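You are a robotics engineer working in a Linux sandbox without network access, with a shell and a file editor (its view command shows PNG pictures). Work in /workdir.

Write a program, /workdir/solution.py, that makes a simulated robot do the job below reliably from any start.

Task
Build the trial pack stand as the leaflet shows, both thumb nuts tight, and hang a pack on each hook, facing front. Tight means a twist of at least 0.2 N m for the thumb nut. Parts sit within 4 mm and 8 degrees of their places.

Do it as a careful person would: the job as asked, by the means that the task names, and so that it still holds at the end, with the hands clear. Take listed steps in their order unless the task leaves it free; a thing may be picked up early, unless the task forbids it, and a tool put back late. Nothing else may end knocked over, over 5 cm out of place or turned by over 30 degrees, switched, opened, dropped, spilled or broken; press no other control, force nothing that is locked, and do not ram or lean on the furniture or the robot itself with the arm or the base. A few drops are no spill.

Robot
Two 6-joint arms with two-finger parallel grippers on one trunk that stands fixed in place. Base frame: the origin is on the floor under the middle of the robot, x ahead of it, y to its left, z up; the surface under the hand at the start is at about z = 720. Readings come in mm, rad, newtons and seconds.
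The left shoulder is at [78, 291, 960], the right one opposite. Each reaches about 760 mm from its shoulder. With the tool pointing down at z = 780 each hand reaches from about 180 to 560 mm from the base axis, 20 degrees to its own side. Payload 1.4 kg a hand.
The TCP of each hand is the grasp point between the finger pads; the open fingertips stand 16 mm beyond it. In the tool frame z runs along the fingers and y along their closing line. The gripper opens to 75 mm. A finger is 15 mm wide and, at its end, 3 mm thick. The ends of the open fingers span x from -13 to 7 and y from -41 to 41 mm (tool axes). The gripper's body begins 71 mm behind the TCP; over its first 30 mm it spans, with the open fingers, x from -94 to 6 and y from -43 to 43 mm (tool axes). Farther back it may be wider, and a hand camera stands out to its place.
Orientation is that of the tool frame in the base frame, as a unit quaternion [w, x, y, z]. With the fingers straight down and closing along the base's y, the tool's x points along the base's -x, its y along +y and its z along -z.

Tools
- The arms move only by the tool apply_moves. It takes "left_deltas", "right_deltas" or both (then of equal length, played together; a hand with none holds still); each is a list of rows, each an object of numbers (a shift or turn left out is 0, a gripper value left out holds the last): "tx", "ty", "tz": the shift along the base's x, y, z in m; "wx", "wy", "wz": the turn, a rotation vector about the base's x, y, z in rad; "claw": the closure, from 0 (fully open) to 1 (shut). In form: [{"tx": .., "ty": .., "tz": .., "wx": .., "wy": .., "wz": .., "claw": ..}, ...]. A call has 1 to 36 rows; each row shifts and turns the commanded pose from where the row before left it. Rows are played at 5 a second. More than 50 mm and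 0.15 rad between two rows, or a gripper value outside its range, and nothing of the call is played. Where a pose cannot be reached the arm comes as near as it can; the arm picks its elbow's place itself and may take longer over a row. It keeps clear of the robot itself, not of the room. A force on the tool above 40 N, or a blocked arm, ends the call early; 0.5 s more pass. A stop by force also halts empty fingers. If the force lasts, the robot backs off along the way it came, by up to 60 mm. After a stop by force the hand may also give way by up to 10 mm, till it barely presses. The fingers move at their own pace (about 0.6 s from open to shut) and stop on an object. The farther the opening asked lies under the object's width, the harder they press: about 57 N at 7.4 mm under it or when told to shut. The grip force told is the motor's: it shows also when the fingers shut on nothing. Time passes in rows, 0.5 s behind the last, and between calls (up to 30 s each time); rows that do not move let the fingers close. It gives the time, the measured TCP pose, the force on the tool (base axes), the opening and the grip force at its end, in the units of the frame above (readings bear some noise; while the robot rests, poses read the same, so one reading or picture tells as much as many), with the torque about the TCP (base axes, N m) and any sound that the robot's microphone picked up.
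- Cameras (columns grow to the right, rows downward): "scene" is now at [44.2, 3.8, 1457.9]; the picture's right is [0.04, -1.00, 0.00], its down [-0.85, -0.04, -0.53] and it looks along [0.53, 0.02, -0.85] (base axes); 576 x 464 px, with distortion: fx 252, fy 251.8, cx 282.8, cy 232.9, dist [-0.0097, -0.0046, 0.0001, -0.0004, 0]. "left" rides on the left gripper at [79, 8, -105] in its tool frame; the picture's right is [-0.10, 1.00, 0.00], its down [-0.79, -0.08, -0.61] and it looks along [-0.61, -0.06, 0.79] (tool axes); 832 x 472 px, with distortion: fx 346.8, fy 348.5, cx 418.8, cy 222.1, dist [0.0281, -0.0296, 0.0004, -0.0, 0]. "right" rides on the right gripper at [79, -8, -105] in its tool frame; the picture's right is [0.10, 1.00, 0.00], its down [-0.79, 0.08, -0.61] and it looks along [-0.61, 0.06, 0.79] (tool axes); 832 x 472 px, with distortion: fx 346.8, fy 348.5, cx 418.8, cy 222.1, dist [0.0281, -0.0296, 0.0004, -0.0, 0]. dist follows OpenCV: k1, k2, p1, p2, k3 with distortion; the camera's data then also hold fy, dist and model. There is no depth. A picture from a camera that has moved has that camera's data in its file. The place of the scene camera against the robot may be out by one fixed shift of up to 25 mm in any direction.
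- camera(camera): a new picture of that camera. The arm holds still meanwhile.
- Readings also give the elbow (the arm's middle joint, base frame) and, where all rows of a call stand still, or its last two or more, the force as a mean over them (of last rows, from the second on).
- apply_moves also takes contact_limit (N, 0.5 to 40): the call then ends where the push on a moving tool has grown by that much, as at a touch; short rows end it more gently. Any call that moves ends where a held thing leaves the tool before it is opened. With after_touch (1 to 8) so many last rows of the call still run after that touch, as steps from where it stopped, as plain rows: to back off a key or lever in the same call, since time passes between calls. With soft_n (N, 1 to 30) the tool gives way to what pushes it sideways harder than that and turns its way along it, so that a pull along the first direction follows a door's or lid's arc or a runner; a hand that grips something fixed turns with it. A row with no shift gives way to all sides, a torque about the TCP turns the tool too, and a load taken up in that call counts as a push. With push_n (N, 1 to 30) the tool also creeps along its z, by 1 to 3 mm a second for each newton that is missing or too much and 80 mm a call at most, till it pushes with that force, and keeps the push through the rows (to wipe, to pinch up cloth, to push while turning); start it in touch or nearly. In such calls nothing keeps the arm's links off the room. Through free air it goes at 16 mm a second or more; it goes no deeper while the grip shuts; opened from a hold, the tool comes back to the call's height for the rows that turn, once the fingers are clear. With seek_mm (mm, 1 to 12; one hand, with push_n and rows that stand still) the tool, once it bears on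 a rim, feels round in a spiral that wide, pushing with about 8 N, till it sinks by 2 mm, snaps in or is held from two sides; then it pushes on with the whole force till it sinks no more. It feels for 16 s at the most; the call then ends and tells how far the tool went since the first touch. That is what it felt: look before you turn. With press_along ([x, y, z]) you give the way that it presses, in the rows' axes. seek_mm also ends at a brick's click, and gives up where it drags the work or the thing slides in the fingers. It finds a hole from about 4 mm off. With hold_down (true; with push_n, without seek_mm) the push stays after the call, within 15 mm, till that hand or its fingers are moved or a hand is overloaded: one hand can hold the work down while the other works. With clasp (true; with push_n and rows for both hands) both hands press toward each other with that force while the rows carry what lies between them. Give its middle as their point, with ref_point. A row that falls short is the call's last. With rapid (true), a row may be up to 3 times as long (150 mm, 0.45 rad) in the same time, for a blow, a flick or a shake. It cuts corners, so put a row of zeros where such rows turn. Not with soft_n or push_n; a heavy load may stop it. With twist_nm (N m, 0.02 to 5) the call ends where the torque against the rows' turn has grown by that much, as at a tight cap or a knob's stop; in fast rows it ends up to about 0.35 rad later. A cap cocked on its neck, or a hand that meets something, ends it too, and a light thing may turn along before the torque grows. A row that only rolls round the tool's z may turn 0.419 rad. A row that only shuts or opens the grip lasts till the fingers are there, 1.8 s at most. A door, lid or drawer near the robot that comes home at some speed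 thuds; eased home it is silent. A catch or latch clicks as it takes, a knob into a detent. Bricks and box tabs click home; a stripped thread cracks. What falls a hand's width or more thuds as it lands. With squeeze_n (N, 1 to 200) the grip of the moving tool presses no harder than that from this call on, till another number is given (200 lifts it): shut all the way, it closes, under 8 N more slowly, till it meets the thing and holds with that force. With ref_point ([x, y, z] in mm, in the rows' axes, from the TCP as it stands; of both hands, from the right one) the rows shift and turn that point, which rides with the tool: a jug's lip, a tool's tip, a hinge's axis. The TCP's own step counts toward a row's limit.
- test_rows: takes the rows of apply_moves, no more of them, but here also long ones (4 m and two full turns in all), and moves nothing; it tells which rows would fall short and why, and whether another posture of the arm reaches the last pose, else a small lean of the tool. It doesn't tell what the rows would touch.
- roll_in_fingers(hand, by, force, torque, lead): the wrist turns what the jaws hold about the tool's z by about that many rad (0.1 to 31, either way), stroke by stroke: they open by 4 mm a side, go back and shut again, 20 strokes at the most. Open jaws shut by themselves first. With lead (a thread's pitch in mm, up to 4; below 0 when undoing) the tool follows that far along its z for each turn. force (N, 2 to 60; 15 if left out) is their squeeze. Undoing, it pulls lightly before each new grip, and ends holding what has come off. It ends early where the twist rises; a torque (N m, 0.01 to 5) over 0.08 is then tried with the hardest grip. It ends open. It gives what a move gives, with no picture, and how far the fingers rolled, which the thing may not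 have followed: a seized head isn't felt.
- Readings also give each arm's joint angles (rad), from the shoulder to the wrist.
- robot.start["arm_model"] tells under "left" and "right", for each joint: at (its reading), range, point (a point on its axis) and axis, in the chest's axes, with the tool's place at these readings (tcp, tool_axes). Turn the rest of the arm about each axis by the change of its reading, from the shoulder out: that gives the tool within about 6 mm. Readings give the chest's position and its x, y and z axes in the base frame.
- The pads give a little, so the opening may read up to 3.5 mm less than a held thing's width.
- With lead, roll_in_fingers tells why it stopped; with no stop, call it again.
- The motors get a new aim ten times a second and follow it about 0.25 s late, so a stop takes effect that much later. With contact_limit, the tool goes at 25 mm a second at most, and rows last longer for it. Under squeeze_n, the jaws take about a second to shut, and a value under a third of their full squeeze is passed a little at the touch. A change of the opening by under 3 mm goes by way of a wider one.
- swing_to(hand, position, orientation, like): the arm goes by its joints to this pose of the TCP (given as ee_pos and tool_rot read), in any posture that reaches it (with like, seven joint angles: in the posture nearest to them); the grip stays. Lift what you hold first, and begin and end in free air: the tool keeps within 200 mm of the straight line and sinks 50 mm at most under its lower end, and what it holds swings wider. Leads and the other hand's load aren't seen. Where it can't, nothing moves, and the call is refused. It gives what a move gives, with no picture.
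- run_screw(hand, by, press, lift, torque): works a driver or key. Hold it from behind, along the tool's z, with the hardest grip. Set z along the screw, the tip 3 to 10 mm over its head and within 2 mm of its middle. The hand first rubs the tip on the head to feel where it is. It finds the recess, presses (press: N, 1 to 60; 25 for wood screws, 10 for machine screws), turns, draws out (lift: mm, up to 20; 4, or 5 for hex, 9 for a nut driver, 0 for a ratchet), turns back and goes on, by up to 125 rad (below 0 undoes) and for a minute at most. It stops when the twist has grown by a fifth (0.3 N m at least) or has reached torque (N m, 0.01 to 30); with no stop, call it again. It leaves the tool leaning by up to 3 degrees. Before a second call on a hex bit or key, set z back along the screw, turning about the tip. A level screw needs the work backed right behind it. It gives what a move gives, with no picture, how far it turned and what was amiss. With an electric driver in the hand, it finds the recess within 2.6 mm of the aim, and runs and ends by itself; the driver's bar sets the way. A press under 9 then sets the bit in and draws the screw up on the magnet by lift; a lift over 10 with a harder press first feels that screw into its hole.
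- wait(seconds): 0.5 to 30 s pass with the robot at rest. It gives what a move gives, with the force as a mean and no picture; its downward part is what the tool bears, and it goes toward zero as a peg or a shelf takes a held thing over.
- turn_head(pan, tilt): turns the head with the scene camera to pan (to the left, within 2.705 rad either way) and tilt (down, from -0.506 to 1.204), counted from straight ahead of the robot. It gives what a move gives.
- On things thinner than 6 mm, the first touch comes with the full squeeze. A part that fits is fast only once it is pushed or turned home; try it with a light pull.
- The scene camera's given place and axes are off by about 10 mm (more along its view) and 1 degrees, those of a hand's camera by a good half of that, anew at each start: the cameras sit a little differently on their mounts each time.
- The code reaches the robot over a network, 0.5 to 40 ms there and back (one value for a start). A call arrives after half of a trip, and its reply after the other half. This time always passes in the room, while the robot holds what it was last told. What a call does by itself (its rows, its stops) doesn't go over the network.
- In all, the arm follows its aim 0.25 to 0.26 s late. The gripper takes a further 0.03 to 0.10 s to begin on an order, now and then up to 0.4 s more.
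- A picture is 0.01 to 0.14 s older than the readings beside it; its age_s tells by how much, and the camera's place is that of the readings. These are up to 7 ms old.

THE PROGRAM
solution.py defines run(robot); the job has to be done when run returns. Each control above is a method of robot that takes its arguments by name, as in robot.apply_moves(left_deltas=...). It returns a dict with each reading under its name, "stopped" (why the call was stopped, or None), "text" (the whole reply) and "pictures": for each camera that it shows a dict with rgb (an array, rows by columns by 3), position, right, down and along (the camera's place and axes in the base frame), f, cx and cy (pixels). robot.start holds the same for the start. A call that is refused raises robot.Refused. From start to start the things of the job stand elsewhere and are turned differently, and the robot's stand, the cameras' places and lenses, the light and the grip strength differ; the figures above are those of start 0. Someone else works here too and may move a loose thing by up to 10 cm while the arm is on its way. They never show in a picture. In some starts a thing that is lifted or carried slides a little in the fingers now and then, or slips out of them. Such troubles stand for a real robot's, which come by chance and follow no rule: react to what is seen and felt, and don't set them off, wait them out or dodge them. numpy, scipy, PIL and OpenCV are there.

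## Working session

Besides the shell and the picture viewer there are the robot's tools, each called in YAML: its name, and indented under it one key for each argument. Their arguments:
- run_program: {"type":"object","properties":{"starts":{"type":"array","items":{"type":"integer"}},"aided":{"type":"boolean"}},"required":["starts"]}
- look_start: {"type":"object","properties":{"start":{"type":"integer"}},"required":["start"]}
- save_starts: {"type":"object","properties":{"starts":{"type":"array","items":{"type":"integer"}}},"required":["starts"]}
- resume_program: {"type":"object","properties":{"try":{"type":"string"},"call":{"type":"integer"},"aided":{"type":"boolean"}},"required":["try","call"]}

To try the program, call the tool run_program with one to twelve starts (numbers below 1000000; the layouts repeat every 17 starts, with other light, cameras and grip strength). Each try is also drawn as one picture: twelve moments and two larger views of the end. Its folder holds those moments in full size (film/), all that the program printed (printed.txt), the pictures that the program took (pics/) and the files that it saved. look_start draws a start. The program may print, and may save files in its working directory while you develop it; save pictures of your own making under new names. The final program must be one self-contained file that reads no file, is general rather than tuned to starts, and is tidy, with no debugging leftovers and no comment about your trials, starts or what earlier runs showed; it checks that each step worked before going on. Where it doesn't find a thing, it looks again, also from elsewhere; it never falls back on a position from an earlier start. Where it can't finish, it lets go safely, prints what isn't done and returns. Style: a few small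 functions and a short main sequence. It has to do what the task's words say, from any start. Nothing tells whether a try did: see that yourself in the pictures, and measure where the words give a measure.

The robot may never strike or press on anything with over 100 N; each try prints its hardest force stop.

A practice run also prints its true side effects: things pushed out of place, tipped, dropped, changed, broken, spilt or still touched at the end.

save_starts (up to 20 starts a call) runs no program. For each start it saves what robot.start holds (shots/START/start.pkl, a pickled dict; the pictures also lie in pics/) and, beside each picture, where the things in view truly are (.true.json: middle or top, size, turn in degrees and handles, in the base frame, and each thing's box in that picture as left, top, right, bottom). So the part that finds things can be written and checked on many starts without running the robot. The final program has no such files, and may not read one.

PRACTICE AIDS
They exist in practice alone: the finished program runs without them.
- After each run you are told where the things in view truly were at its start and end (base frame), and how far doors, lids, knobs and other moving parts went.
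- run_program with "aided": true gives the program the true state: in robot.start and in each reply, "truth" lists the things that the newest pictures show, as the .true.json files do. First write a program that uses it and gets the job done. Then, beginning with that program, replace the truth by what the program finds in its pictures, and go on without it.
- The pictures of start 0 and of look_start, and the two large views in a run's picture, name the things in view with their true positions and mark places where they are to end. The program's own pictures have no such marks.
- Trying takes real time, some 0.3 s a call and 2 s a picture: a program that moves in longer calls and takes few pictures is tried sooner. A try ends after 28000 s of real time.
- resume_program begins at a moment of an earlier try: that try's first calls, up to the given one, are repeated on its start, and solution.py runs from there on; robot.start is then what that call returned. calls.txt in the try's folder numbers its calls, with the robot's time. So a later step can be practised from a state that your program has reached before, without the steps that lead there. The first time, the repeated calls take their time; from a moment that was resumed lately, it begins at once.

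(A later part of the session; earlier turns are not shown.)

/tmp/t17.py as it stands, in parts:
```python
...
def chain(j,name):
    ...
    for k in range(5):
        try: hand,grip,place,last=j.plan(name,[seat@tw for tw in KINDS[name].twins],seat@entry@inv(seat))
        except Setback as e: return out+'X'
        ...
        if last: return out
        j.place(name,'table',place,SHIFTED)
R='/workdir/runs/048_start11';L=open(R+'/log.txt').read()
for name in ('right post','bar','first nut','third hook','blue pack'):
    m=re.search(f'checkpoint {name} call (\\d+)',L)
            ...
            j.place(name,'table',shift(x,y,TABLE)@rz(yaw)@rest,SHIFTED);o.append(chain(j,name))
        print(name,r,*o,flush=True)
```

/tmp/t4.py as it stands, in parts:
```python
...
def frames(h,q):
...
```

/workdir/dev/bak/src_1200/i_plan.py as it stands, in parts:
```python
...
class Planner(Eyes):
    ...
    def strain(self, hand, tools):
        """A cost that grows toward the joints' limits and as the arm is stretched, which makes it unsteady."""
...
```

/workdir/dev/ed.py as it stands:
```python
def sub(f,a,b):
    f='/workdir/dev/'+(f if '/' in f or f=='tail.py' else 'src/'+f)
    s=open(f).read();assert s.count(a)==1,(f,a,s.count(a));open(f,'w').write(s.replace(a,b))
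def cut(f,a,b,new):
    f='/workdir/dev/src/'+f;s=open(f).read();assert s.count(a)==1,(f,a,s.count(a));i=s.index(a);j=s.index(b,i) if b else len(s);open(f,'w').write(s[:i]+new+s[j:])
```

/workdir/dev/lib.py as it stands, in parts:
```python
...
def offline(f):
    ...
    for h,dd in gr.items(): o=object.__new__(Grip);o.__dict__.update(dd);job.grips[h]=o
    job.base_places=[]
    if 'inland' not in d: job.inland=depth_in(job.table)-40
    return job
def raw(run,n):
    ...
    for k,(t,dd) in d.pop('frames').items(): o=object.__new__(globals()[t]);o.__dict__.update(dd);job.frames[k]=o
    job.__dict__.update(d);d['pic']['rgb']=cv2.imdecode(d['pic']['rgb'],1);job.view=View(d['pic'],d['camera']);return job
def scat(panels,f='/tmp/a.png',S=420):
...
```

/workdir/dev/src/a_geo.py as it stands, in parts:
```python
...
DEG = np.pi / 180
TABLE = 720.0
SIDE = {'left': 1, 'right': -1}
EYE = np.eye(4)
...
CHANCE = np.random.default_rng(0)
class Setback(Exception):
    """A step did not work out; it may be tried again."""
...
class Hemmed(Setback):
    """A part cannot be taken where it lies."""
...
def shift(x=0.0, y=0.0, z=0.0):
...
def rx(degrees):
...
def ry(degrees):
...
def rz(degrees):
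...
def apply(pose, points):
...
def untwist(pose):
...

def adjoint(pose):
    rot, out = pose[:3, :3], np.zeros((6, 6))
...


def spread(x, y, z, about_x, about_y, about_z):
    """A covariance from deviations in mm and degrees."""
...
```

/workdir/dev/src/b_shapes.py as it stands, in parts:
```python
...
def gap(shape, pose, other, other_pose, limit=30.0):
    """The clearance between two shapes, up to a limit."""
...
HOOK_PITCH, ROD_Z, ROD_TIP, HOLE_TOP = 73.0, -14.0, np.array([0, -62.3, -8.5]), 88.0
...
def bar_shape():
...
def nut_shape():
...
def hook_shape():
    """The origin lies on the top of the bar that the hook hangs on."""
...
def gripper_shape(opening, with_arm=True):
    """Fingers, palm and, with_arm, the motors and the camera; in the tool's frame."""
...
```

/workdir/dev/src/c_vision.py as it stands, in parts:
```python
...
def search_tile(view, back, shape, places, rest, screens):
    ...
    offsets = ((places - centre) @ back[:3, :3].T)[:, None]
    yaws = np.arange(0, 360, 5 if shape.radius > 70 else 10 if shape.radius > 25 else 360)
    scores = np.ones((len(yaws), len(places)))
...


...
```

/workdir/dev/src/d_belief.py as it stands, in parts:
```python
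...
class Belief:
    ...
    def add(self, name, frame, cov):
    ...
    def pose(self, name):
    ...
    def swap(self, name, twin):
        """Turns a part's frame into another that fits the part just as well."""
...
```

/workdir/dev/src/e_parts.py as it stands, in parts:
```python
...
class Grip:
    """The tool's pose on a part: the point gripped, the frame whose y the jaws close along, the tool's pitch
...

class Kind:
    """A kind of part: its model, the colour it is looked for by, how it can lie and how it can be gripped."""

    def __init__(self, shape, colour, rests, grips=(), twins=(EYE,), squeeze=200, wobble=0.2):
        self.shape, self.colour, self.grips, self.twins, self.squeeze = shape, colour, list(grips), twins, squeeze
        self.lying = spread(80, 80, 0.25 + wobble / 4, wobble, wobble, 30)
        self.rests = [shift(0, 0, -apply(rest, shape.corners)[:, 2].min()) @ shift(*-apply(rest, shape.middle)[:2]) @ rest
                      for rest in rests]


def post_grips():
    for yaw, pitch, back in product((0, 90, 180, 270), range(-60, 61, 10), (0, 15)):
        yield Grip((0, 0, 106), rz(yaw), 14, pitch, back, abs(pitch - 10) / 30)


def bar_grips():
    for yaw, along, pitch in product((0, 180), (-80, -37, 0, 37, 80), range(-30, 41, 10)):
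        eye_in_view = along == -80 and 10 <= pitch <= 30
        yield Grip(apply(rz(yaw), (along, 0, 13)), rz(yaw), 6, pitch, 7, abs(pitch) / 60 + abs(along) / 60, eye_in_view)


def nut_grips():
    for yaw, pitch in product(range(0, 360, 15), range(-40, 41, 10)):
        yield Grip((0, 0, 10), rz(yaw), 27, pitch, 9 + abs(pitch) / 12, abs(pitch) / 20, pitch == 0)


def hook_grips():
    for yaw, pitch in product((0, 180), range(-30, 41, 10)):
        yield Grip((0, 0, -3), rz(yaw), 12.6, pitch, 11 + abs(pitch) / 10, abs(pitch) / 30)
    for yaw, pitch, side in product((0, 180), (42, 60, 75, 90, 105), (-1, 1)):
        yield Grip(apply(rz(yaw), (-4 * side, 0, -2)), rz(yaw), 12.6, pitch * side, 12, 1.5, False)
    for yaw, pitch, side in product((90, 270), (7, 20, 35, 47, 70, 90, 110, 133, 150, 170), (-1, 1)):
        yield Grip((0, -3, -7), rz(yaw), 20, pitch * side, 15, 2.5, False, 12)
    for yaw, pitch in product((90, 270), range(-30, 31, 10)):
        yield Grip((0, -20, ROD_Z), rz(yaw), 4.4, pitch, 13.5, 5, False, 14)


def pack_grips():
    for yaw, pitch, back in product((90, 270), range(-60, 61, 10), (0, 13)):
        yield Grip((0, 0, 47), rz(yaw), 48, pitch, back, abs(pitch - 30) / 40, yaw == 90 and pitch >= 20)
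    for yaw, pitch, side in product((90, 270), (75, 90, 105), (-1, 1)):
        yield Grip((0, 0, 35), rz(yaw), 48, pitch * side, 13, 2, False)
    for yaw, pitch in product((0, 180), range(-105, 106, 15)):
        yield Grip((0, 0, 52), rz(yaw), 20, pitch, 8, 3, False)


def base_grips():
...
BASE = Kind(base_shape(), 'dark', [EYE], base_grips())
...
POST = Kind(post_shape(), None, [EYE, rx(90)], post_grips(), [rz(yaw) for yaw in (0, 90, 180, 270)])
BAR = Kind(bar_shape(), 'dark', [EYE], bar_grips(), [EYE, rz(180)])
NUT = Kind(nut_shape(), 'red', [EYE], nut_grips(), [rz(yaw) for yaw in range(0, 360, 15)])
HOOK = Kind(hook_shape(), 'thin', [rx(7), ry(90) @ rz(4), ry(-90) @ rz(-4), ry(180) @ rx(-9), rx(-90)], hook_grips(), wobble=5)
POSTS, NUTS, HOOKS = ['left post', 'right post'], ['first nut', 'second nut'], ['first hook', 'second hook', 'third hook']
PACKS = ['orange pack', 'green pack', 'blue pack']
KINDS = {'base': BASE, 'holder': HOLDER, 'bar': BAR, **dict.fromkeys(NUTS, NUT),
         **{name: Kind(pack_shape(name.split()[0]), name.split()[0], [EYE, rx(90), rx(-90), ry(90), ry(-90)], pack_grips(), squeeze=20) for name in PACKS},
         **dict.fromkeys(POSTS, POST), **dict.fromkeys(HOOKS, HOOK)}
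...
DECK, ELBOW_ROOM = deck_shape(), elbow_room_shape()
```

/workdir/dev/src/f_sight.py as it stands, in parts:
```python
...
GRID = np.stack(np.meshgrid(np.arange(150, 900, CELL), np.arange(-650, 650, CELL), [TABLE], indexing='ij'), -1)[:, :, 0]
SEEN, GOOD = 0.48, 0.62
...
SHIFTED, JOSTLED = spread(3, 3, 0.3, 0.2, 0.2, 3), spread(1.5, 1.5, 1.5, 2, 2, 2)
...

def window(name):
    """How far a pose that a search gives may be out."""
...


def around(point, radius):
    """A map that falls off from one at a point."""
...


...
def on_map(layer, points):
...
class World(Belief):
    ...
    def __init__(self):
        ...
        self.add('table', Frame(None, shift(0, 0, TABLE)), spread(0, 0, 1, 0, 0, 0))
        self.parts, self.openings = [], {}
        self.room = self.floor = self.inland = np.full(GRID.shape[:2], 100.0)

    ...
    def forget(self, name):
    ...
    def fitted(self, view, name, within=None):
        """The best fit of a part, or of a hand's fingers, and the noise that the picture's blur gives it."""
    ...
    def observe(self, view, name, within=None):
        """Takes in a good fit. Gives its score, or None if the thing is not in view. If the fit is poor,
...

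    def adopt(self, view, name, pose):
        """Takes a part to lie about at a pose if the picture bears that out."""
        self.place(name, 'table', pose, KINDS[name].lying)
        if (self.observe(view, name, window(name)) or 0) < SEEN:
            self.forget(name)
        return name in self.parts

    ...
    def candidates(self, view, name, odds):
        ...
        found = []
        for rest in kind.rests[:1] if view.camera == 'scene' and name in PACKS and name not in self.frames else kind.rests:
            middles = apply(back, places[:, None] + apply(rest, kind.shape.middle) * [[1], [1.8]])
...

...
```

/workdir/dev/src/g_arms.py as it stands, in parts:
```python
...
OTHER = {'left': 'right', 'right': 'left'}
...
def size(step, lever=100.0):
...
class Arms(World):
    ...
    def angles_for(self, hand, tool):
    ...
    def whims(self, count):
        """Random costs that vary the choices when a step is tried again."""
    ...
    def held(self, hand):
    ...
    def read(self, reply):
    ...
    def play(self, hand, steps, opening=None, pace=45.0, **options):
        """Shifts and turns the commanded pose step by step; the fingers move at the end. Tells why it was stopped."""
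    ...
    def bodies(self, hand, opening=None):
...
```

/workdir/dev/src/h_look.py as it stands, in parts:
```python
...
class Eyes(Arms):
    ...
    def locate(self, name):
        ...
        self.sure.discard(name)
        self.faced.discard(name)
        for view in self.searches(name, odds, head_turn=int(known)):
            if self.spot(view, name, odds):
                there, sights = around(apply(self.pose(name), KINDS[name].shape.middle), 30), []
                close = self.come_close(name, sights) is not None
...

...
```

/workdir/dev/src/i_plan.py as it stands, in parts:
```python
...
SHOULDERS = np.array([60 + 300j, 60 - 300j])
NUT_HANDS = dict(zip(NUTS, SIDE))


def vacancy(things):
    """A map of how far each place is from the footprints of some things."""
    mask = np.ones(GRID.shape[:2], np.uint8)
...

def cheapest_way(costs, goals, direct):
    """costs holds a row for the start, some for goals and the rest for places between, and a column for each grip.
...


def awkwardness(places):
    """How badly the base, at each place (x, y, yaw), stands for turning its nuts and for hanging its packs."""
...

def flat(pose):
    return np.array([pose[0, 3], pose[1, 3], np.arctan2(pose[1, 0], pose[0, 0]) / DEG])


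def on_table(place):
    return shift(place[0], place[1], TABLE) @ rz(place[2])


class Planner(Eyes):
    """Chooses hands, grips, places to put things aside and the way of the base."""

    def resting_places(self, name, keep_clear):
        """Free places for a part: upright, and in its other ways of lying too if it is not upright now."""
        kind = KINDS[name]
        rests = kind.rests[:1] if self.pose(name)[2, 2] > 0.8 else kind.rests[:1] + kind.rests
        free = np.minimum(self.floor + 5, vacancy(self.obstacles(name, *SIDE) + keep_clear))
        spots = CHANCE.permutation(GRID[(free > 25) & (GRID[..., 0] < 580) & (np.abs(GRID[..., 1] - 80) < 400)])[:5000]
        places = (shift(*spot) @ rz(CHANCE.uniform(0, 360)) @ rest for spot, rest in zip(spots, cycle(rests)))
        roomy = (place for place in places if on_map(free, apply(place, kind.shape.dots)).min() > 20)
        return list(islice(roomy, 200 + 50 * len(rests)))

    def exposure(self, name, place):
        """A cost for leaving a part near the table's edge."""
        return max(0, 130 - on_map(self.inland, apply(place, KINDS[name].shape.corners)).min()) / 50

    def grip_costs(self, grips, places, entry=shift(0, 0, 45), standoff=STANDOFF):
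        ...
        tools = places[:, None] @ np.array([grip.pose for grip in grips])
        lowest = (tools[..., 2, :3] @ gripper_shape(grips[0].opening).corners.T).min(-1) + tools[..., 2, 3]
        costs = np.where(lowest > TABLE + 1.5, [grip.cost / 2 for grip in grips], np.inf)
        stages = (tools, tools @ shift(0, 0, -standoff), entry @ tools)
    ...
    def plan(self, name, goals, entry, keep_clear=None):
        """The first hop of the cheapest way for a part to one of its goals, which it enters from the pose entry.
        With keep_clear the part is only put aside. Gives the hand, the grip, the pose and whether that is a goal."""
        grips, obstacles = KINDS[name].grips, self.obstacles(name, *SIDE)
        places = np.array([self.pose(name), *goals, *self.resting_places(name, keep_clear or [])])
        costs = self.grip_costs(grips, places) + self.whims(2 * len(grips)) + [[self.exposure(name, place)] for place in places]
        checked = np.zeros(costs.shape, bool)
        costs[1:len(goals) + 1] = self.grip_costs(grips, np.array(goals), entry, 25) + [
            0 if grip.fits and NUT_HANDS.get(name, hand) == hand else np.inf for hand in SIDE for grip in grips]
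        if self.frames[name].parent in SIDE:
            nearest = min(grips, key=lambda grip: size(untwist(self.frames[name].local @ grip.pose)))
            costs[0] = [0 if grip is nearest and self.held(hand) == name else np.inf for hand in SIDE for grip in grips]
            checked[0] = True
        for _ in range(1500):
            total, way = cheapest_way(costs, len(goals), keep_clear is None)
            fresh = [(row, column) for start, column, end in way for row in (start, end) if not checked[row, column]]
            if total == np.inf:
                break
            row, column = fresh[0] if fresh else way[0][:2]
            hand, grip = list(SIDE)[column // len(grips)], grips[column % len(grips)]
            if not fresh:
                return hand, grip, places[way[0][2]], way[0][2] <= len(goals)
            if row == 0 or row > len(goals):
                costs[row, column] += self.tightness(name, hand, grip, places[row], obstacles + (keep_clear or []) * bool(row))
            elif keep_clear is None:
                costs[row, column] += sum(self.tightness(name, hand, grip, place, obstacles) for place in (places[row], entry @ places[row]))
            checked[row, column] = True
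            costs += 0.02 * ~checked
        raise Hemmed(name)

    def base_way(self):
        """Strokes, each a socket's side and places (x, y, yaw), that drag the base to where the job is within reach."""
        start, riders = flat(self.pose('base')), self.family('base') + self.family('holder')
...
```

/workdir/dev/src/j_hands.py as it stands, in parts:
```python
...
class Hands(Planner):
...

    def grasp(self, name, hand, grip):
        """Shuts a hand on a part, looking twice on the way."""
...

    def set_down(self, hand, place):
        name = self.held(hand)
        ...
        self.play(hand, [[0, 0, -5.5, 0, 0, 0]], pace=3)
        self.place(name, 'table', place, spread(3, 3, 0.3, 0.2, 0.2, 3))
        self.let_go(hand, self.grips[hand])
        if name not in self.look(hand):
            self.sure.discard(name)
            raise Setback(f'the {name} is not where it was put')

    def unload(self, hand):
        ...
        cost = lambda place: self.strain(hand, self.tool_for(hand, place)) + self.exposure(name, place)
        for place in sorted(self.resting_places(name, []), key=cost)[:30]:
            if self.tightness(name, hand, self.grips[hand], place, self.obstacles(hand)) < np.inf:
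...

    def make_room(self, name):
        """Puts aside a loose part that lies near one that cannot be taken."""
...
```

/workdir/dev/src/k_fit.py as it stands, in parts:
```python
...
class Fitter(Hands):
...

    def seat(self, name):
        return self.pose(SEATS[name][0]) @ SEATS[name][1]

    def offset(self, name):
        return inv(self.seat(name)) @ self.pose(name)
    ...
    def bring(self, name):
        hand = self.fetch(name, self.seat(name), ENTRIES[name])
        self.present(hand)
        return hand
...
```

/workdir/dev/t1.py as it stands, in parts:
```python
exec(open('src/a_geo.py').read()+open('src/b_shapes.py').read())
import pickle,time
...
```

```bash
cd /workdir/dev; python3 - <<'E'
from ed import *
cut('e_parts.py',"class Kind:","def post_grips",'''class Kind:
    """A kind of part: its model, the colour it is looked for by, how it can lie (upright first), how it can be
    gripped and how it may lean when it is let go and still settle as it should."""

    def __init__(self, shape, colour, rests, grips=(), twins=(EYE,), leans=(), squeeze=200):
        self.shape, self.colour, self.grips, self.twins, self.squeeze = shape, colour, list(grips), twins, squeeze
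        self.rests, self.leans = [self.grounded(rest) for rest in rests], [EYE, *leans]

    def grounded(self, pose):
        """A turned pose with the part's middle over the origin and its lowest corner at height zero."""
        return shift(*-apply(pose, self.shape.middle)[:2], -apply(pose, self.shape.corners)[:, 2].min()) @ pose

    def leaning(self, place, lean):
        if lean is EYE:
            return place
        return shift(*apply(place, self.shape.middle)[:2], TABLE + 4) @ self.grounded(place @ lean)

    def settled(self, pose):
        rest = max((rest @ twin for rest in self.rests for twin in self.twins), key=lambda rest: rest[2, :3] @ pose[2, :3])
        return shift(*apply(pose, self.shape.middle)[:2], TABLE) @ rz(flat(pose @ inv(rest))[2]) @ rest


''')
cut('e_parts.py',"def post_grips","def pack_grips",'''def post_grips():
    for yaw, pitch, back in product((0, 90, 180, 270), range(-60, 61, 10), (0, 13)):
        yield Grip((0, 0, 106), rz(yaw), 14, pitch, back, abs(pitch - 10) / 30)
    for yaw, pitch, side, height in product((0, 90, 180, 270), (70, 90, 110), (-1, 1), (30, 70, 110)):
        yield Grip((0, 0, height), rz(yaw), 14, pitch * side, 14, 2, False)


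def bar_grips():
    for yaw, along, pitch in product((0, 180), (-80, -37, 0, 37, 80), range(-30, 41, 10)):
        eye_in_view = along == -80 and 10 <= pitch <= 30
        yield Grip(apply(rz(yaw), (along, 0, 13)), rz(yaw), 6, pitch, 7, abs(pitch) / 60 + abs(along) / 60, eye_in_view)
    for yaw, along, pitch in product((0, 180), (-37, 0, 37), (-20, 0, 20)):
        yield Grip((along, 0, 8), rz(yaw) @ rx(180), 6, pitch, 9, 2, False, 14)
        for roll in (-90, 90):
            yield Grip((along, 0, 10), rz(yaw) @ rx(roll), 20, pitch, 14, 2, False, 9)


def nut_grips():
    for yaw, pitch in product(range(0, 360, 15), range(-40, 41, 10)):
        yield Grip((0, 0, 10), rz(yaw), 27, pitch, 9 + abs(pitch) / 12, abs(pitch) / 20, pitch == 0)
    for yaw, pitch, side in product(range(0, 360, 30), (55, 90, 125, 145, 180), (-1, 1)):
        yield Grip((0, 0, 8), rz(yaw), 27, pitch * side, 12, 3, False)


def hook_grips():
    for yaw, pitch in product((0, 180), range(-30, 41, 10)):
        yield Grip((0, 0, -3), rz(yaw), 12.6, pitch, 11 + abs(pitch) / 10, abs(pitch) / 30)
    for yaw, pitch, side in product((0, 180), (52, 60, 75, 90, 105), (-1, 1)):
        yield Grip(apply(rz(yaw), (-4 * side, 0, -2)), rz(yaw), 12.6, pitch * side, 12, 1.5, False)
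    for yaw, pitch, side in product((90, 270), (7, 20, 35, 50, 58, 70, 90, 110, 138, 155, 170), (-1, 1)):
        yield Grip((0, -3, -7), rz(yaw), 20, pitch * side, 15, 2.5, False, 12)
    for yaw, pitch in product((90, 270), range(-30, 31, 10)):
        yield Grip((0, -20, ROD_Z), rz(yaw), 4.4, pitch, 13.5, 5, False, 14)


''')
cut('e_parts.py',"BAR = Kind","POSTS, NUTS, HOOKS =",'''BAR = Kind(bar_shape(), 'dark', [rx(roll) for roll in (0, 90, -90, 153, -153, 180)], bar_grips(), [EYE, rz(180)], [rx(32), rx(-32)])
NUT = Kind(nut_shape(), 'red', [EYE, rx(90), rx(180)], nut_grips(), [rz(yaw) for yaw in range(0, 360, 15)],
           [rx(18), rx(-18)])
HOOK = Kind(hook_shape(), 'thin', [rx(7), ry(90) @ rz(4), ry(-90) @ rz(-4), ry(180) @ rx(-9), rx(-90)], hook_grips(),
            leans=[rx(16), rx(-16), ry(22), ry(-22)])
''')
# flat() goes with the poses
sub('i_plan.py','''def flat(pose):
    return np.array([pose[0, 3], pose[1, 3], np.arctan2(pose[1, 0], pose[0, 0]) / DEG])


def on_table(place):
    return shift(place[0], place[1], TABLE) @ rz(place[2])


''','')
sub('a_geo.py','''def adjoint(pose):''','''def flat(pose):
    """The place (x, y, yaw) of a pose."""
    return np.array([pose[0, 3], pose[1, 3], np.arctan2(pose[1, 0], pose[0, 0]) / DEG])


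def on_table(place):
    return shift(place[0], place[1], TABLE) @ rz(place[2])


def adjoint(pose):''')
cut('i_plan.py',"def cheapest_way","def awkwardness",'''def cheapest_way(leave, arrive, goals, direct):
    """The costs of leaving and of arriving hold a row for the start, some for goals and the rest for places between,
    and a column for each grip. Gives the total and the hops as (from, grip, to)."""
    rows = np.arange(len(leave))
    onward, layers, ways = np.where((rows > 0) & (rows <= goals), 0, np.inf), [], []
    for hops in range(4):
        reached = arrive + onward[:, None]
        totals = leave + reached.min(0)
        layers.insert(0, (totals.argmin(1), reached.argmin(0)))
        place, way = 0, []
        for grips, ends in layers:
            way.append((place, grips[place], ends[grips[place]]))
            place = way[-1][2]
        ways += [(totals[0].min(), way)] if direct or hops else []
        if ways and ways[-1][0] < HOP * (hops + 1):
            break
        onward = np.where(rows > goals, totals.min(1) + HOP, np.inf)
    return min(ways, key=lambda entry: entry[0])


''')
cut('i_plan.py',"    def resting_places","    def exposure",'''    def resting_places(self, name, keep_clear):
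        """Free places for a part, each with the pose to let it go in. A part that is upright stays so."""
        kind = KINDS[name]
        manners = [(kind.rests[0], EYE)]
        if self.pose(name)[2, 2] < 0.7:
            manners += list(product(kind.rests[:5], kind.leans))
        free = np.minimum(self.floor + 5, vacancy(self.obstacles(name, *SIDE) + keep_clear))
        spots = CHANCE.permutation(GRID[(free > 25) & (GRID[..., 0] < 580) & (np.abs(GRID[..., 1] - 80) < 400)])[:5000]
        places = ((shift(*spot) @ rz(CHANCE.uniform(0, 360)) @ rest, lean) for spot, (rest, lean) in zip(spots, cycle(manners)))
        roomy = ((place, kind.leaning(place, lean)) for place, lean in places if on_map(free, apply(place, kind.shape.dots)).min() > 20)
        return list(islice(roomy, 220 + 25 * len(manners)))

''')
cut('i_plan.py',"        grips, obstacles = KINDS[name].grips, self.obstacles(name, *SIDE)\n        places = np.array([self.pose","    def base_way",'''        grips, obstacles = KINDS[name].grips, self.obstacles(name, *SIDE)
        places = np.swapaxes([(pose, pose) for pose in (self.pose(name), *goals)] + self.resting_places(name, keep_clear or []), 0, 1)
        costs = np.array([self.grip_costs(grips, poses) for poses in places]) + self.whims(2 * len(grips))
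        costs[1] += [[self.exposure(name, place) + (place is not landing) * norm(place - landing) / 10] for place, landing in zip(*places)]
        costs[1, 1:len(goals) + 1] = self.grip_costs(grips, np.array(goals), entry, 25) + [
            0 if grip.fits and NUT_HANDS.get(name, hand) == hand else np.inf for hand, grip in product(SIDE, grips)]
        checked = np.zeros(costs.shape, bool)
        if self.frames[name].parent in SIDE:
            nearest = min(grips, key=lambda grip: size(untwist(self.frames[name].local @ grip.pose)))
            costs[0, 0] = [0 if grip is nearest and self.held(hand) == name else np.inf for hand, grip in product(SIDE, grips)]
            checked[0, 0] = True
        for _ in range(1500):
            total, way = cheapest_way(*costs, len(goals), keep_clear is None)
            fresh = [entry_ for start, column, end in way for entry_ in ((0, start, column), (1, end, column)) if not checked[entry_]]
            if total == np.inf:
                break
            arriving, row, column = fresh[0] if fresh else (1, way[0][2], way[0][1])
            hand, grip, place = list(SIDE)[column // len(grips)], grips[column % len(grips)], places[arriving, row]
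            if not fresh:
                return hand, grip, place, row <= len(goals)
            if row == 0 or row > len(goals):
                costs[fresh[0]] += self.tightness(name, hand, grip, place, obstacles + (keep_clear or []) * bool(row))
            elif keep_clear is None:
                costs[fresh[0]] += sum(self.tightness(name, hand, grip, pose, obstacles) for pose in (place, entry @ place))
            checked[fresh[0]] = True
            costs += 0.02 * ~checked
        raise Hemmed(name)

''')
sub('i_plan.py',"(place is not landing) * norm(place - landing) / 10","(not np.allclose(place, landing))")
sub('j_hands.py',"""        self.place(name, 'table', place, spread(3, 3, 0.3, 0.2, 0.2, 3))
        self.let_go(hand, self.grips[hand])
        if name not in self.look(hand):
            self.sure.discard(name)
            raise Setback(f'the {name} is not where it was put')
""","""        self.place(name, 'table', KINDS[name].settled(place), SHIFTED)
        self.let_go(hand, self.grips[hand])
        self.sure.discard(name)
        self.look(hand)
        if name not in self.sure and not self.examine(name):
            self.locate(name)
""")
sub('j_hands.py',"for place in sorted(self.resting_places(name, []), key=cost)[:30]:","for place in sorted((landing for _, landing in self.resting_places(name, [])), key=cost)[:30]:")
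sub('j_hands.py',"        self.faced.discard(name)\n\n    def tool_for","        self.faced.discard(name)\n        self.fallen.add(name)\n\n    def tool_for")
cut('f_sight.py',"def window(name):","def around",'')
sub('f_sight.py',"        self.parts, self.openings = [], {}\n","        self.parts, self.openings, self.fallen = [], {}, set(HOOKS)\n")
sub('f_sight.py',"""    def adopt(self, view, name, pose):
        \"\"\"Takes a part to lie about at a pose if the picture bears that out.\"\"\"
        self.place(name, 'table', pose, KINDS[name].lying)
        if (self.observe(view, name, window(name)) or 0) < SEEN:
""","""    def suppose(self, name, pose):
        \"\"\"Puts a part at a pose that a search gave, and tells how far that may be out. A fallen part may lie askew.\"\"\"
        tilt = 5 if name in self.fallen else 0.2
        self.place(name, 'table', pose, spread(80, 80, 0.25 + tilt / 2, tilt, tilt, 30))
        return spread(3, 3, 3, max(tilt, 1.5), max(tilt, 1.5), 5 if KINDS[name].shape.radius < 70 else 2.5)

    def adopt(self, view, name, pose):
        \"\"\"Takes a part to lie about at a pose if the picture bears that out.\"\"\"
        if (self.observe(view, name, self.suppose(name, pose)) or 0) < SEEN:
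""")
sub('h_look.py',"""            self.place(name, 'table', pose, KINDS[name].lying)
            fit = self.fitted(view, name, window(name))[0]""","""            fit = self.fitted(view, name, self.suppose(name, pose))[0]""")
sub('f_sight.py',"for rest in kind.rests[:1] if view.camera == 'scene' and name in PACKS and name not in self.frames else kind.rests:","for rest in kind.rests if name in self.frames else kind.rests[:1]:")
sub('c_vision.py',"10 if shape.radius > 25 else 360)","360 if shape.radius < 25 and abs(rest[2, 2]) > 0.9 else 10)")
sub('tail.py',"    job.base_places=[]\n","    job.base_places=[];job.__dict__.setdefault('fallen',set(HOOKS))\n")
s=open('lib.py').read().replace("    job.base_places=[]\n","    job.base_places=[];job.__dict__.setdefault('fallen',set(HOOKS))\n").replace("    job.__dict__.update(d);d['pic']","    job.fallen=set(HOOKS);job.__dict__.update(d);d['pic']");open('lib.py','w').write(s)
s=open('/tmp/t17.py').read().replace("j.place(name,'table',place,SHIFTED)\nR=","S=KINDS[name].settled(place);out+='~'*(not np.allclose(S,place,atol=.01));j.place(name,'table',S,SHIFTED)\nR=").replace("print(name,r,*o,flush=True)","print(name,r,*o,round(time.time()-t),'s',flush=True)").replace("        o=[]\n","        o=[];t=time.time()\n");open('/tmp/t17.py','w').write(s)
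E
time python3 /tmp/t17.py
```

```text
right post 0 r50. r20. l50. r10. 1 s
right post 1 l60. l90>l60. l60. l-90>l60. 2 s
bar 0 l10>l30. r30. l20. r20. 1 s
bar 1 l0>~l20. l0>~l30. l0>~l20. l0>~l30. 4 s
bar 2 l0>~l10. l0>~l30. l0>~l30. r0>~l30. 4 s
bar 3 X X X X 3 s
bar 4 X X X X 2 s
bar 5 X X X X 2 s
first nut 0 l0. l0. l0. l0. 3 s
first nut 1 l55>~l0. l90>l-40>l0. l-40>l0. l-90>l-40>l0. 11 s
first nut 2 l145>~r-40>~l0. l-180>l145>~l55>~l0. l145>~l55>~l0. l-180>~l145>~l55>~l0. 19 s
third hook 0 l0>l40. r0. l0>r40. r10. 1 s
third hook 1 l75>~l40. l-60>~l40. l-60>~l40. l105>l75>~l40. 6 s
third hook 2 l-90>l-52>~l40. l75>~r0. l75>~r0. r60>~r10. 4 s
third hook 3 l170>~l155>~l90>~l58>~r40. X l155>~r-50>~r0. X 6 s
third hook 4 l50>~r20. X l58>~r40. l90>~l58>~l40. 4 s
blue pack 0 r50. l15>l40. l40. l0>l40. 3 s
blue pack 1 r-50>l40. r90>r50>l40. l50>r40. X 3 s
blue pack 2 l50. X l60>l40. X 1 s
blue pack 3 l60>l40. l-45>l40. l-60>l40. r60>l20>r40. 5 s
blue pack 4 l-90>l45>l40. r-45>r10>r40. l105>l60>l40. l-45>l40. 4 s
real	1m32.319s
user	1m29.047s
sys	0m3.349s
```

```bash
cd /workdir/dev; python3 - <<'E'
from ed import *
sub('i_plan.py',"lowest = (tools[..., 2, :3] @ gripper_shape(grips[0].opening).corners.T).min(-1) + tools[..., 2, 3]","lowest = np.transpose([(gripper_shape(grip.opening).corners @ tools[:, index, 2, :3].T).min(0) for index, grip in enumerate(grips)])")
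sub('i_plan.py',"np.where(lowest > TABLE + 1.5,","np.where(lowest + tools[..., 2, 3] > TABLE + 1.5,")
E
cat > /tmp/t19.py <<'E'
exec(open('/tmp/t17.py').read().split("for name in ('right post'")[0])
for name,r,(x,y,yaw) in (('bar',3,(300,250,0)),('bar',5,(300,250,0)),('blue pack',2,(280,50,100)),('blue pack',2,(270,-60,290)),('third hook',3,(280,50,100))):
    m=re.search(f'checkpoint {name} call (\\d+)',L);j=offline(f'{R}/ck_{int(m[1]):04d}.pkl')
    for n in j.loose_parts():
        if n!=name: j.forget(n)
    j.place(name,'table',shift(x,y,TABLE)@rz(yaw)@KINDS[name].rests[r],SHIFTED)
    grips=KINDS[name].grips;T=j.pose(name);co=j.grip_costs(grips,np.array([T]))[0];ob=j.obstacles(name,*SIDE)
    print(name,r,x,y,yaw)
    for k in np.flatnonzero(np.isfinite(co))[:12]:
        hand,g=list(SIDE)[k//len(grips)],grips[k%len(grips)];tool=T@g.pose;b=gripper_shape(g.opening)
        near=sorted((round(gap(b,tool,KINDS[n].shape,j.pose(n))),n) for n in j.parts if n!=name)[0]
        if name!='bar':print('      ',hand,g.pitch,g.width,'cost %.1f'%co[k],'tight %.1f'%j.tightness(name,hand,g,T,ob),'own %.1f'%gap(b,tool,KINDS[name].shape,T),'deck %.0f'%gap(b,tool,DECK,EYE),'arm %.0f'%j.arm_room(hand,j.angles_for(hand,tool),ob),near,tool[:3,2].round(2))
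    print('   ',chain(j,name))
E
python3 /tmp/t19.py
```

```text
bar 3 300 250 0
    X
bar 5 300 250 0
    X
blue pack 2 280 50 100
       left 50 48 cost 1.1 tight inf own 10.0 deck -34 arm -40 (30, 'bar') [ 0.6  0.1 -0.8]
       left 60 48 cost 1.2 tight inf own 10.0 deck -28 arm -14 (30, 'bar') [ 0.5  0.1 -0.9]
       left -60 48 cost 1.8 tight inf own 10.0 deck -15 arm 40 (30, 'bar') [ 0.5  0.1 -0.9]
       left -50 48 cost 1.7 tight inf own 10.0 deck -5 arm 38 (30, 'bar') [ 0.6  0.1 -0.8]
       left 75 48 cost 2.1 tight inf own 10.0 deck -0 arm 39 (8, 'first hook') [ 0.2  0.  -1. ]
       left -75 48 cost 1.6 tight inf own 10.0 deck -6 arm 18 (10, 'first hook') [ 0.2  0.  -1. ]
       left -90 48 cost 1.7 tight inf own 10.0 deck 24 arm -2 (-7, 'first hook') [-0.  0. -1.]
       left -105 48 cost 1.9 tight inf own 10.0 deck 30 arm -27 (-29, 'first hook') [-0.2 -0.  -1. ]
       right -60 48 cost 1.8 tight inf own 10.0 deck -15 arm 40 (30, 'bar') [ 0.5  0.1 -0.9]
       right -50 48 cost 1.7 tight inf own 10.0 deck -5 arm 26 (30, 'bar') [ 0.6  0.1 -0.8]
       right -75 48 cost 1.7 tight inf own 10.0 deck -6 arm 27 (10, 'first hook') [ 0.2  0.  -1. ]
       right -90 48 cost 2.0 tight inf own 10.0 deck 24 arm -2 (-7, 'first hook') [-0.  0. -1.]
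    X
blue pack 2 270 -60 290
       left 60 48 cost 2.5 tight inf own 10.0 deck 30 arm -28 (-5, 'green pack') [-0.5 -0.2 -0.9]
       left -60 48 cost 3.1 tight inf own 10.0 deck 30 arm -13 (-6, 'green pack') [-0.5 -0.2 -0.9]
       left 75 48 cost 2.0 tight inf own 10.0 deck 21 arm -9 (-2, 'second hook') [-0.2 -0.1 -1. ]
       left 90 48 cost 1.8 tight inf own 10.0 deck -6 arm 12 (21, 'third hook') [ 0. -0. -1.]
       left 105 48 cost 1.8 tight inf own 10.0 deck -29 arm 40 (30, 'bar') [ 0.2  0.1 -1. ]
       left -75 48 cost 2.0 tight inf own 10.0 deck 4 arm 40 (7, 'green pack') [-0.2 -0.1 -1. ]
       left -90 48 cost 1.8 tight inf own 10.0 deck -16 arm 40 (19, 'second hook') [ 0. -0. -1.]
       left -105 48 cost 1.8 tight inf own 10.0 deck -21 arm 4 (30, 'bar') [ 0.2  0.1 -1. ]
       right 75 48 cost 1.9 tight inf own 10.0 deck 21 arm -23 (-2, 'second hook') [-0.2 -0.1 -1. ]
       right 90 48 cost 1.7 tight inf own 10.0 deck -6 arm 3 (21, 'third hook') [ 0. -0. -1.]
       right 105 48 cost 1.7 tight inf own 10.0 deck -29 arm 40 (30, 'bar') [ 0.2  0.1 -1. ]
    X
third hook 3 280 50 100
       left -138 20 cost 2.0 tight inf own 6.0 deck -22 arm 32 (30, 'bar') [ 0.5  0.1 -0.8]
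       left -155 20 cost 2.0 tight inf own 6.0 deck -29 arm 40 (30, 'bar') [ 0.3  0.1 -1. ]
       left 155 20 cost 2.9 tight inf own 6.0 deck 30 arm -17 (-27, 'first hook') [-0.6 -0.1 -0.8]
       left -170 20 cost 2.0 tight inf own 6.0 deck -13 arm 6 (21, 'first hook') [ 0.  0. -1.]
       left 170 20 cost 2.1 tight inf own 6.0 deck 25 arm -19 (-18, 'first hook') [-0.3 -0.1 -0.9]
       left 138 20 cost 2.1 tight inf own 6.0 deck -34 arm -38 (30, 'bar') [ 0.5  0.1 -0.8]
       left 155 20 cost 2.2 tight inf own 6.0 deck -28 arm -0 (30, 'bar') [ 0.3  0.1 -1. ]
       left 170 20 cost 2.5 tight inf own 6.0 deck -14 arm 40 (15, 'first hook') [ 0.  0. -1.]
       right -138 20 cost 2.0 tight inf own 6.0 deck -22 arm 29 (30, 'bar') [ 0.5  0.1 -0.8]
       right -155 20 cost 2.0 tight inf own 6.0 deck -29 arm 40 (30, 'bar') [ 0.3  0.1 -1. ]
       right -170 20 cost 2.1 tight inf own 6.0 deck -13 arm 22 (21, 'first hook') [ 0.  0. -1.]
       right 170 20 cost 4.2 tight inf own 6.0 deck 25 arm -20 (-18, 'first hook') [-0.3 -0.1 -0.9]
    X
```

```bash
cd /workdir/dev; cat > /tmp/t18.py <<'E'
import sys;sys.path.insert(0,'/workdir/dev')
from lib import *
def low(P,g): return apply(P@g.pose,gripper_shape(g.opening).corners)[:,2].min()-TABLE
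G=[g for g in BAR.grips if g.cost>=2 and g.pitch==0 and abs(g.pose[0,3])<1]
for g in G: print(g.width,g.pose[:3,3],g.pose[:3,2],'own %.1f'%gap(gripper_shape(g.opening),g.pose,BAR.shape,EYE))
for r in BAR.rests:
    for l in BAR.leans:
        P=BAR.leaning(shift(0,0,TABLE)@r,l);print(round(np.degrees(np.arctan2(P[2,1],P[2,2]))),l is EYE,[round(low(P,g)) for g in G])
E
python3 /tmp/t18.py
```

```text
6 [ 0. -0. -1.] [0. 0. 1.] own 7.0
20 [ 0. 14. 10.] [ 0. -1. -0.] own 2.8
20 [  0. -14.  10.] [ 0.  1. -0.] own 2.8
6 [ 0.  0. -1.] [-0. -0.  1.] own 7.0
20 [ -0. -14.  10.] [ 0.  1. -0.] own 2.8
20 [ 0. 14. 10.] [-0. -1. -0.] own 2.8
0 True [-201, -35, -35, -201, -35, -35]
32 False [-183, 1, -130, -183, -130, 1]
-32 False [-183, -130, 1, -183, 1, -130]
90 True [-36, 7, -205, -36, -205, 7]
122 False [3, 6, -186, 3, -186, 6]
58 False [-129, 6, -186, -129, -186, 6]
-90 True [-36, -205, 7, -36, 7, -205]
-58 False [-129, -186, 6, -129, 6, -186]
-122 False [3, -186, 6, 3, 6, -186]
153 True [3, -4, -120, 3, -120, -4]
-175 False [11, -41, -21, 11, -21, -41]
121 False [3, 6, -187, 3, -187, 6]
-153 True [3, -120, -4, 3, -4, -120]
-121 False [3, -187, 6, 3, 6, -187]
175 False [11, -21, -41, 11, -41, -21]
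180 True [8, -32, -32, 8, -32, -32]
-148 False [6, -130, 1, 6, 1, -130]
148 False [6, 1, -130, 6, -130, 1]
```

```bash
cd /workdir/dev; python3 - <<'E'
from ed import *
sub('i_plan.py',"(gripper_shape(grip.opening).corners @","(gripper_shape(grip.width).corners @")
sub('i_plan.py',"> TABLE + 1.5,","> TABLE + 1,")
sub('e_parts.py',"""        if lean is EYE:
            return place
        return shift(*apply(place, self.shape.middle)[:2], TABLE + 4)""","""        return shift(*apply(place, self.shape.middle)[:2], TABLE)""")
s=open('/tmp/t18.py').read().replace('gripper_shape(g.opening).corners','gripper_shape(g.width).corners').replace('round(low(P,g))','round(low(P,g),1)');open('/tmp/t18.py','w').write(s)
E
python3 /tmp/t18.py | sed 's/np.float64//g' | sed -n '7,14p'; sed -i "s/for name in ('right post','bar','first nut','third hook','blue pack')/for name in sys.argv[1:]/" /tmp/t17.py; python3 /tmp/t17.py bar 'first nut' 'third hook'
```

```text
0 True [(-201.0), (-35.0), (-35.0), (-201.0), (-35.0), (-35.0)]
32 False [(-186.9), (1.2), (-134.1), (-186.9), (-134.1), (1.2)]
-32 False [(-186.9), (-134.1), (1.2), (-186.9), (1.2), (-134.1)]
90 True [(-36.0), (7.0), (-205.0), (-36.0), (-205.0), (7.0)]
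122 False [(5.2), (4.3), (-189.7), (5.2), (-189.7), (4.3)]
58 False [(-132.8), (4.3), (-189.7), (-132.8), (-189.7), (4.3)]
-90 True [(-36.0), (-205.0), (7.0), (-36.0), (7.0), (-205.0)]
-58 False [(-132.8), (-189.7), (4.3), (-132.8), (4.3), (-189.7)]
bar 0 l10>l30. r30. l20. r20. 2 s
bar 1 l0>~l30. l0>~l30. l0>~l30. l0>~l30. 4 s
bar 2 l0>~l10. l0>~l20. l0>~l20. r0>~l30. 5 s
bar 3 None None None None 18 s
bar 4 None None None None 17 s
bar 5 None None None None 23 s
first nut 0 l0. l0. l0. l0. 3 s
first nut 1 l55>~l0. l90>l-40>l0. l-40>l0. l-90>l-40>l0. 13 s
first nut 2 l145>~l55>~l0. r-180>r145>~l-40>l0. l145>~l55>~l0. r-180>~r145>~l-40>l0. 18 s
third hook 0 l0>l40. r0. l0>r40. r10. 1 s
third hook 1 l75>~l40. l-60>~r40. l-52>~r40. r-52>~r0. 4 s
third hook 2 l-90>l-52>~r40. r-60>~r0. l75>~r0. r52>r40. 7 s
third hook 3 l-155>r155>~l-50>~l40. X l155>~l110>l50>~r40. X 10 s
third hook 4 l50>~l40. X l58>~l40. l90>~l58>~r40. 6 s
```

```bash
cd /workdir/dev; python3 - <<'E'
from ed import *
cut('e_parts.py',"\n    def settled(self, pose):","\n\ndef post_grips",'')
sub('i_plan.py',"NUT_HANDS = dict(zip(NUTS, SIDE))\n","""NUT_HANDS = dict(zip(NUTS, SIDE))

# One move of a part: where it is to lie, the pose to let it go in, and whether that is the end of its way.
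Hop = namedtuple('Hop', 'hand grip place landing last')
""")
sub('i_plan.py',"return hand, grip, place, row <= len(goals)","return Hop(hand, grip, *places[:, row], row <= len(goals))")
sub('i_plan.py',"With keep_clear the part is only put aside. Gives the hand, the grip, the pose and whether that is a goal.","With keep_clear the part is only put aside.")
cut('j_hands.py',"    def set_down(self","    def make_room",'''    def set_down(self, hand, place, landing):
        name = self.held(hand)
        self.travel(hand, self.tool_for(hand, shift(0, 0, 40) @ landing))
        self.check_load(hand)
        self.glide(hand, self.tool_for(hand, shift(0, 0, 4) @ landing), tolerance=1.2)
        self.play(hand, [[0, 0, -5.5, 0, 0, 0]], pace=3)
        self.place(name, 'table', place, SHIFTED)
        self.let_go(hand, self.grips[hand])
        self.sure.discard(name)
        self.look(hand)
        if name not in self.sure and not self.examine(name):
            self.locate(name)

    def unload(self, hand):
        """Puts what a hand holds down wherever there is room."""
        name = self.held(hand)
        cost = lambda poses: self.strain(hand, self.tool_for(hand, poses[1])) + self.exposure(name, poses[1])
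        for place, landing in sorted(self.resting_places(name, []), key=cost):
            tool = self.tool_for(hand, landing)
            if self.clearance(self.bodies(hand)[:1], tool, self.obstacles(hand)) > 1:
                with suppress(Blocked):
                    return self.set_down(hand, place, landing)

    def take(self, name, goals, entry, keep_clear=None):
        """Has a part in a hand for the next hop of its way, and gives that hop."""
        if name not in map(self.held, SIDE):
            self.find(name)
            hop = self.plan(name, goals, entry, keep_clear)
            self.pick_up(name, hop.hand, hop.grip)
        hop = self.plan(name, goals, entry, keep_clear or ([] if self.unread(name) else None))
        self.park(OTHER[hop.hand])
        return hop

    def fetch(self, name):
        """Takes a part so that it can be fitted, putting it down and taking it anew if need be. Gives the hand."""
        for _ in range(7):
            seat = self.seat(name)
            hop = self.take(name, [seat @ twin for twin in KINDS[name].twins], seat @ ENTRIES[name] @ inv(seat))
            if hop.last:
                self.swap(name, inv(hop.place) @ seat)
                return hop.hand
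            self.set_down(hop.hand, hop.place, hop.landing)
        raise Setback(f'the {name} cannot be gripped as it has to be')

    def put_aside(self, name, *keep_clear):
        """Moves a part to a free place from which it can go to its seat later."""
        places = self.base_places or [self.pose('base')]
        goals = [finished(name, places[-1]) @ twin for twin in KINDS[name].twins]
        keep_clear = [*keep_clear, *((BASE.shape, place) for place in places), *stand_before(name, places[-1])]
        hop = self.take(name, goals, EYE, keep_clear)
        self.set_down(hop.hand, hop.place, hop.landing)

''')
sub('k_fit.py','''    def seat(self, name):
        return self.pose(SEATS[name][0]) @ SEATS[name][1]

''','')
sub('j_hands.py','''    def grasp(self''','''    def seat(self, name):
        return self.pose(SEATS[name][0]) @ SEATS[name][1]

    def grasp(self''')
sub('k_fit.py',"        hand = self.fetch(name, self.seat(name), ENTRIES[name])\n        self.present(hand)","        hand = self.fetch(name)\n        self.present(hand)")
sub('k_fit.py',"hand = self.fetch(name, self.seat(name), ENTRIES[name])","hand = self.fetch(name)")
s=open('/tmp/t17.py').read().replace("hand,grip,place,last=","hand,grip,S,place,last=").replace("S=KINDS[name].settled(place);","");open('/tmp/t17.py','w').write(s)
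E
python3 /tmp/t17.py bar; ./mk.sh; cat script.py
```

```text
bar 0 l10>l30. r30. l20. r20. 2 s
bar 1 l0>~l30. l0>~l30. l0>~l30. l0>~l30. 7 s
bar 2 l0>~l10. l0>~l20. l0>~l20. r0>~l30. 8 s
bar 3 l0>~l0>~l30. l0>~l0>~l10. l20>~l0>~l30. l20>~l0>~l30. 14 s
bar 4 l20>~l0>~l30. l20>~l0>~l30. l20>~l0>~l20. r-20>r0>~l0>~l30. 16 s
bar 5 l0>~l0>~l30. l20>~l0>~l20. l20>~l0>~l30. r20>~l0>~l30. 13 s
whole(job,'survey','take_stock','set_base','clear_stand')
```

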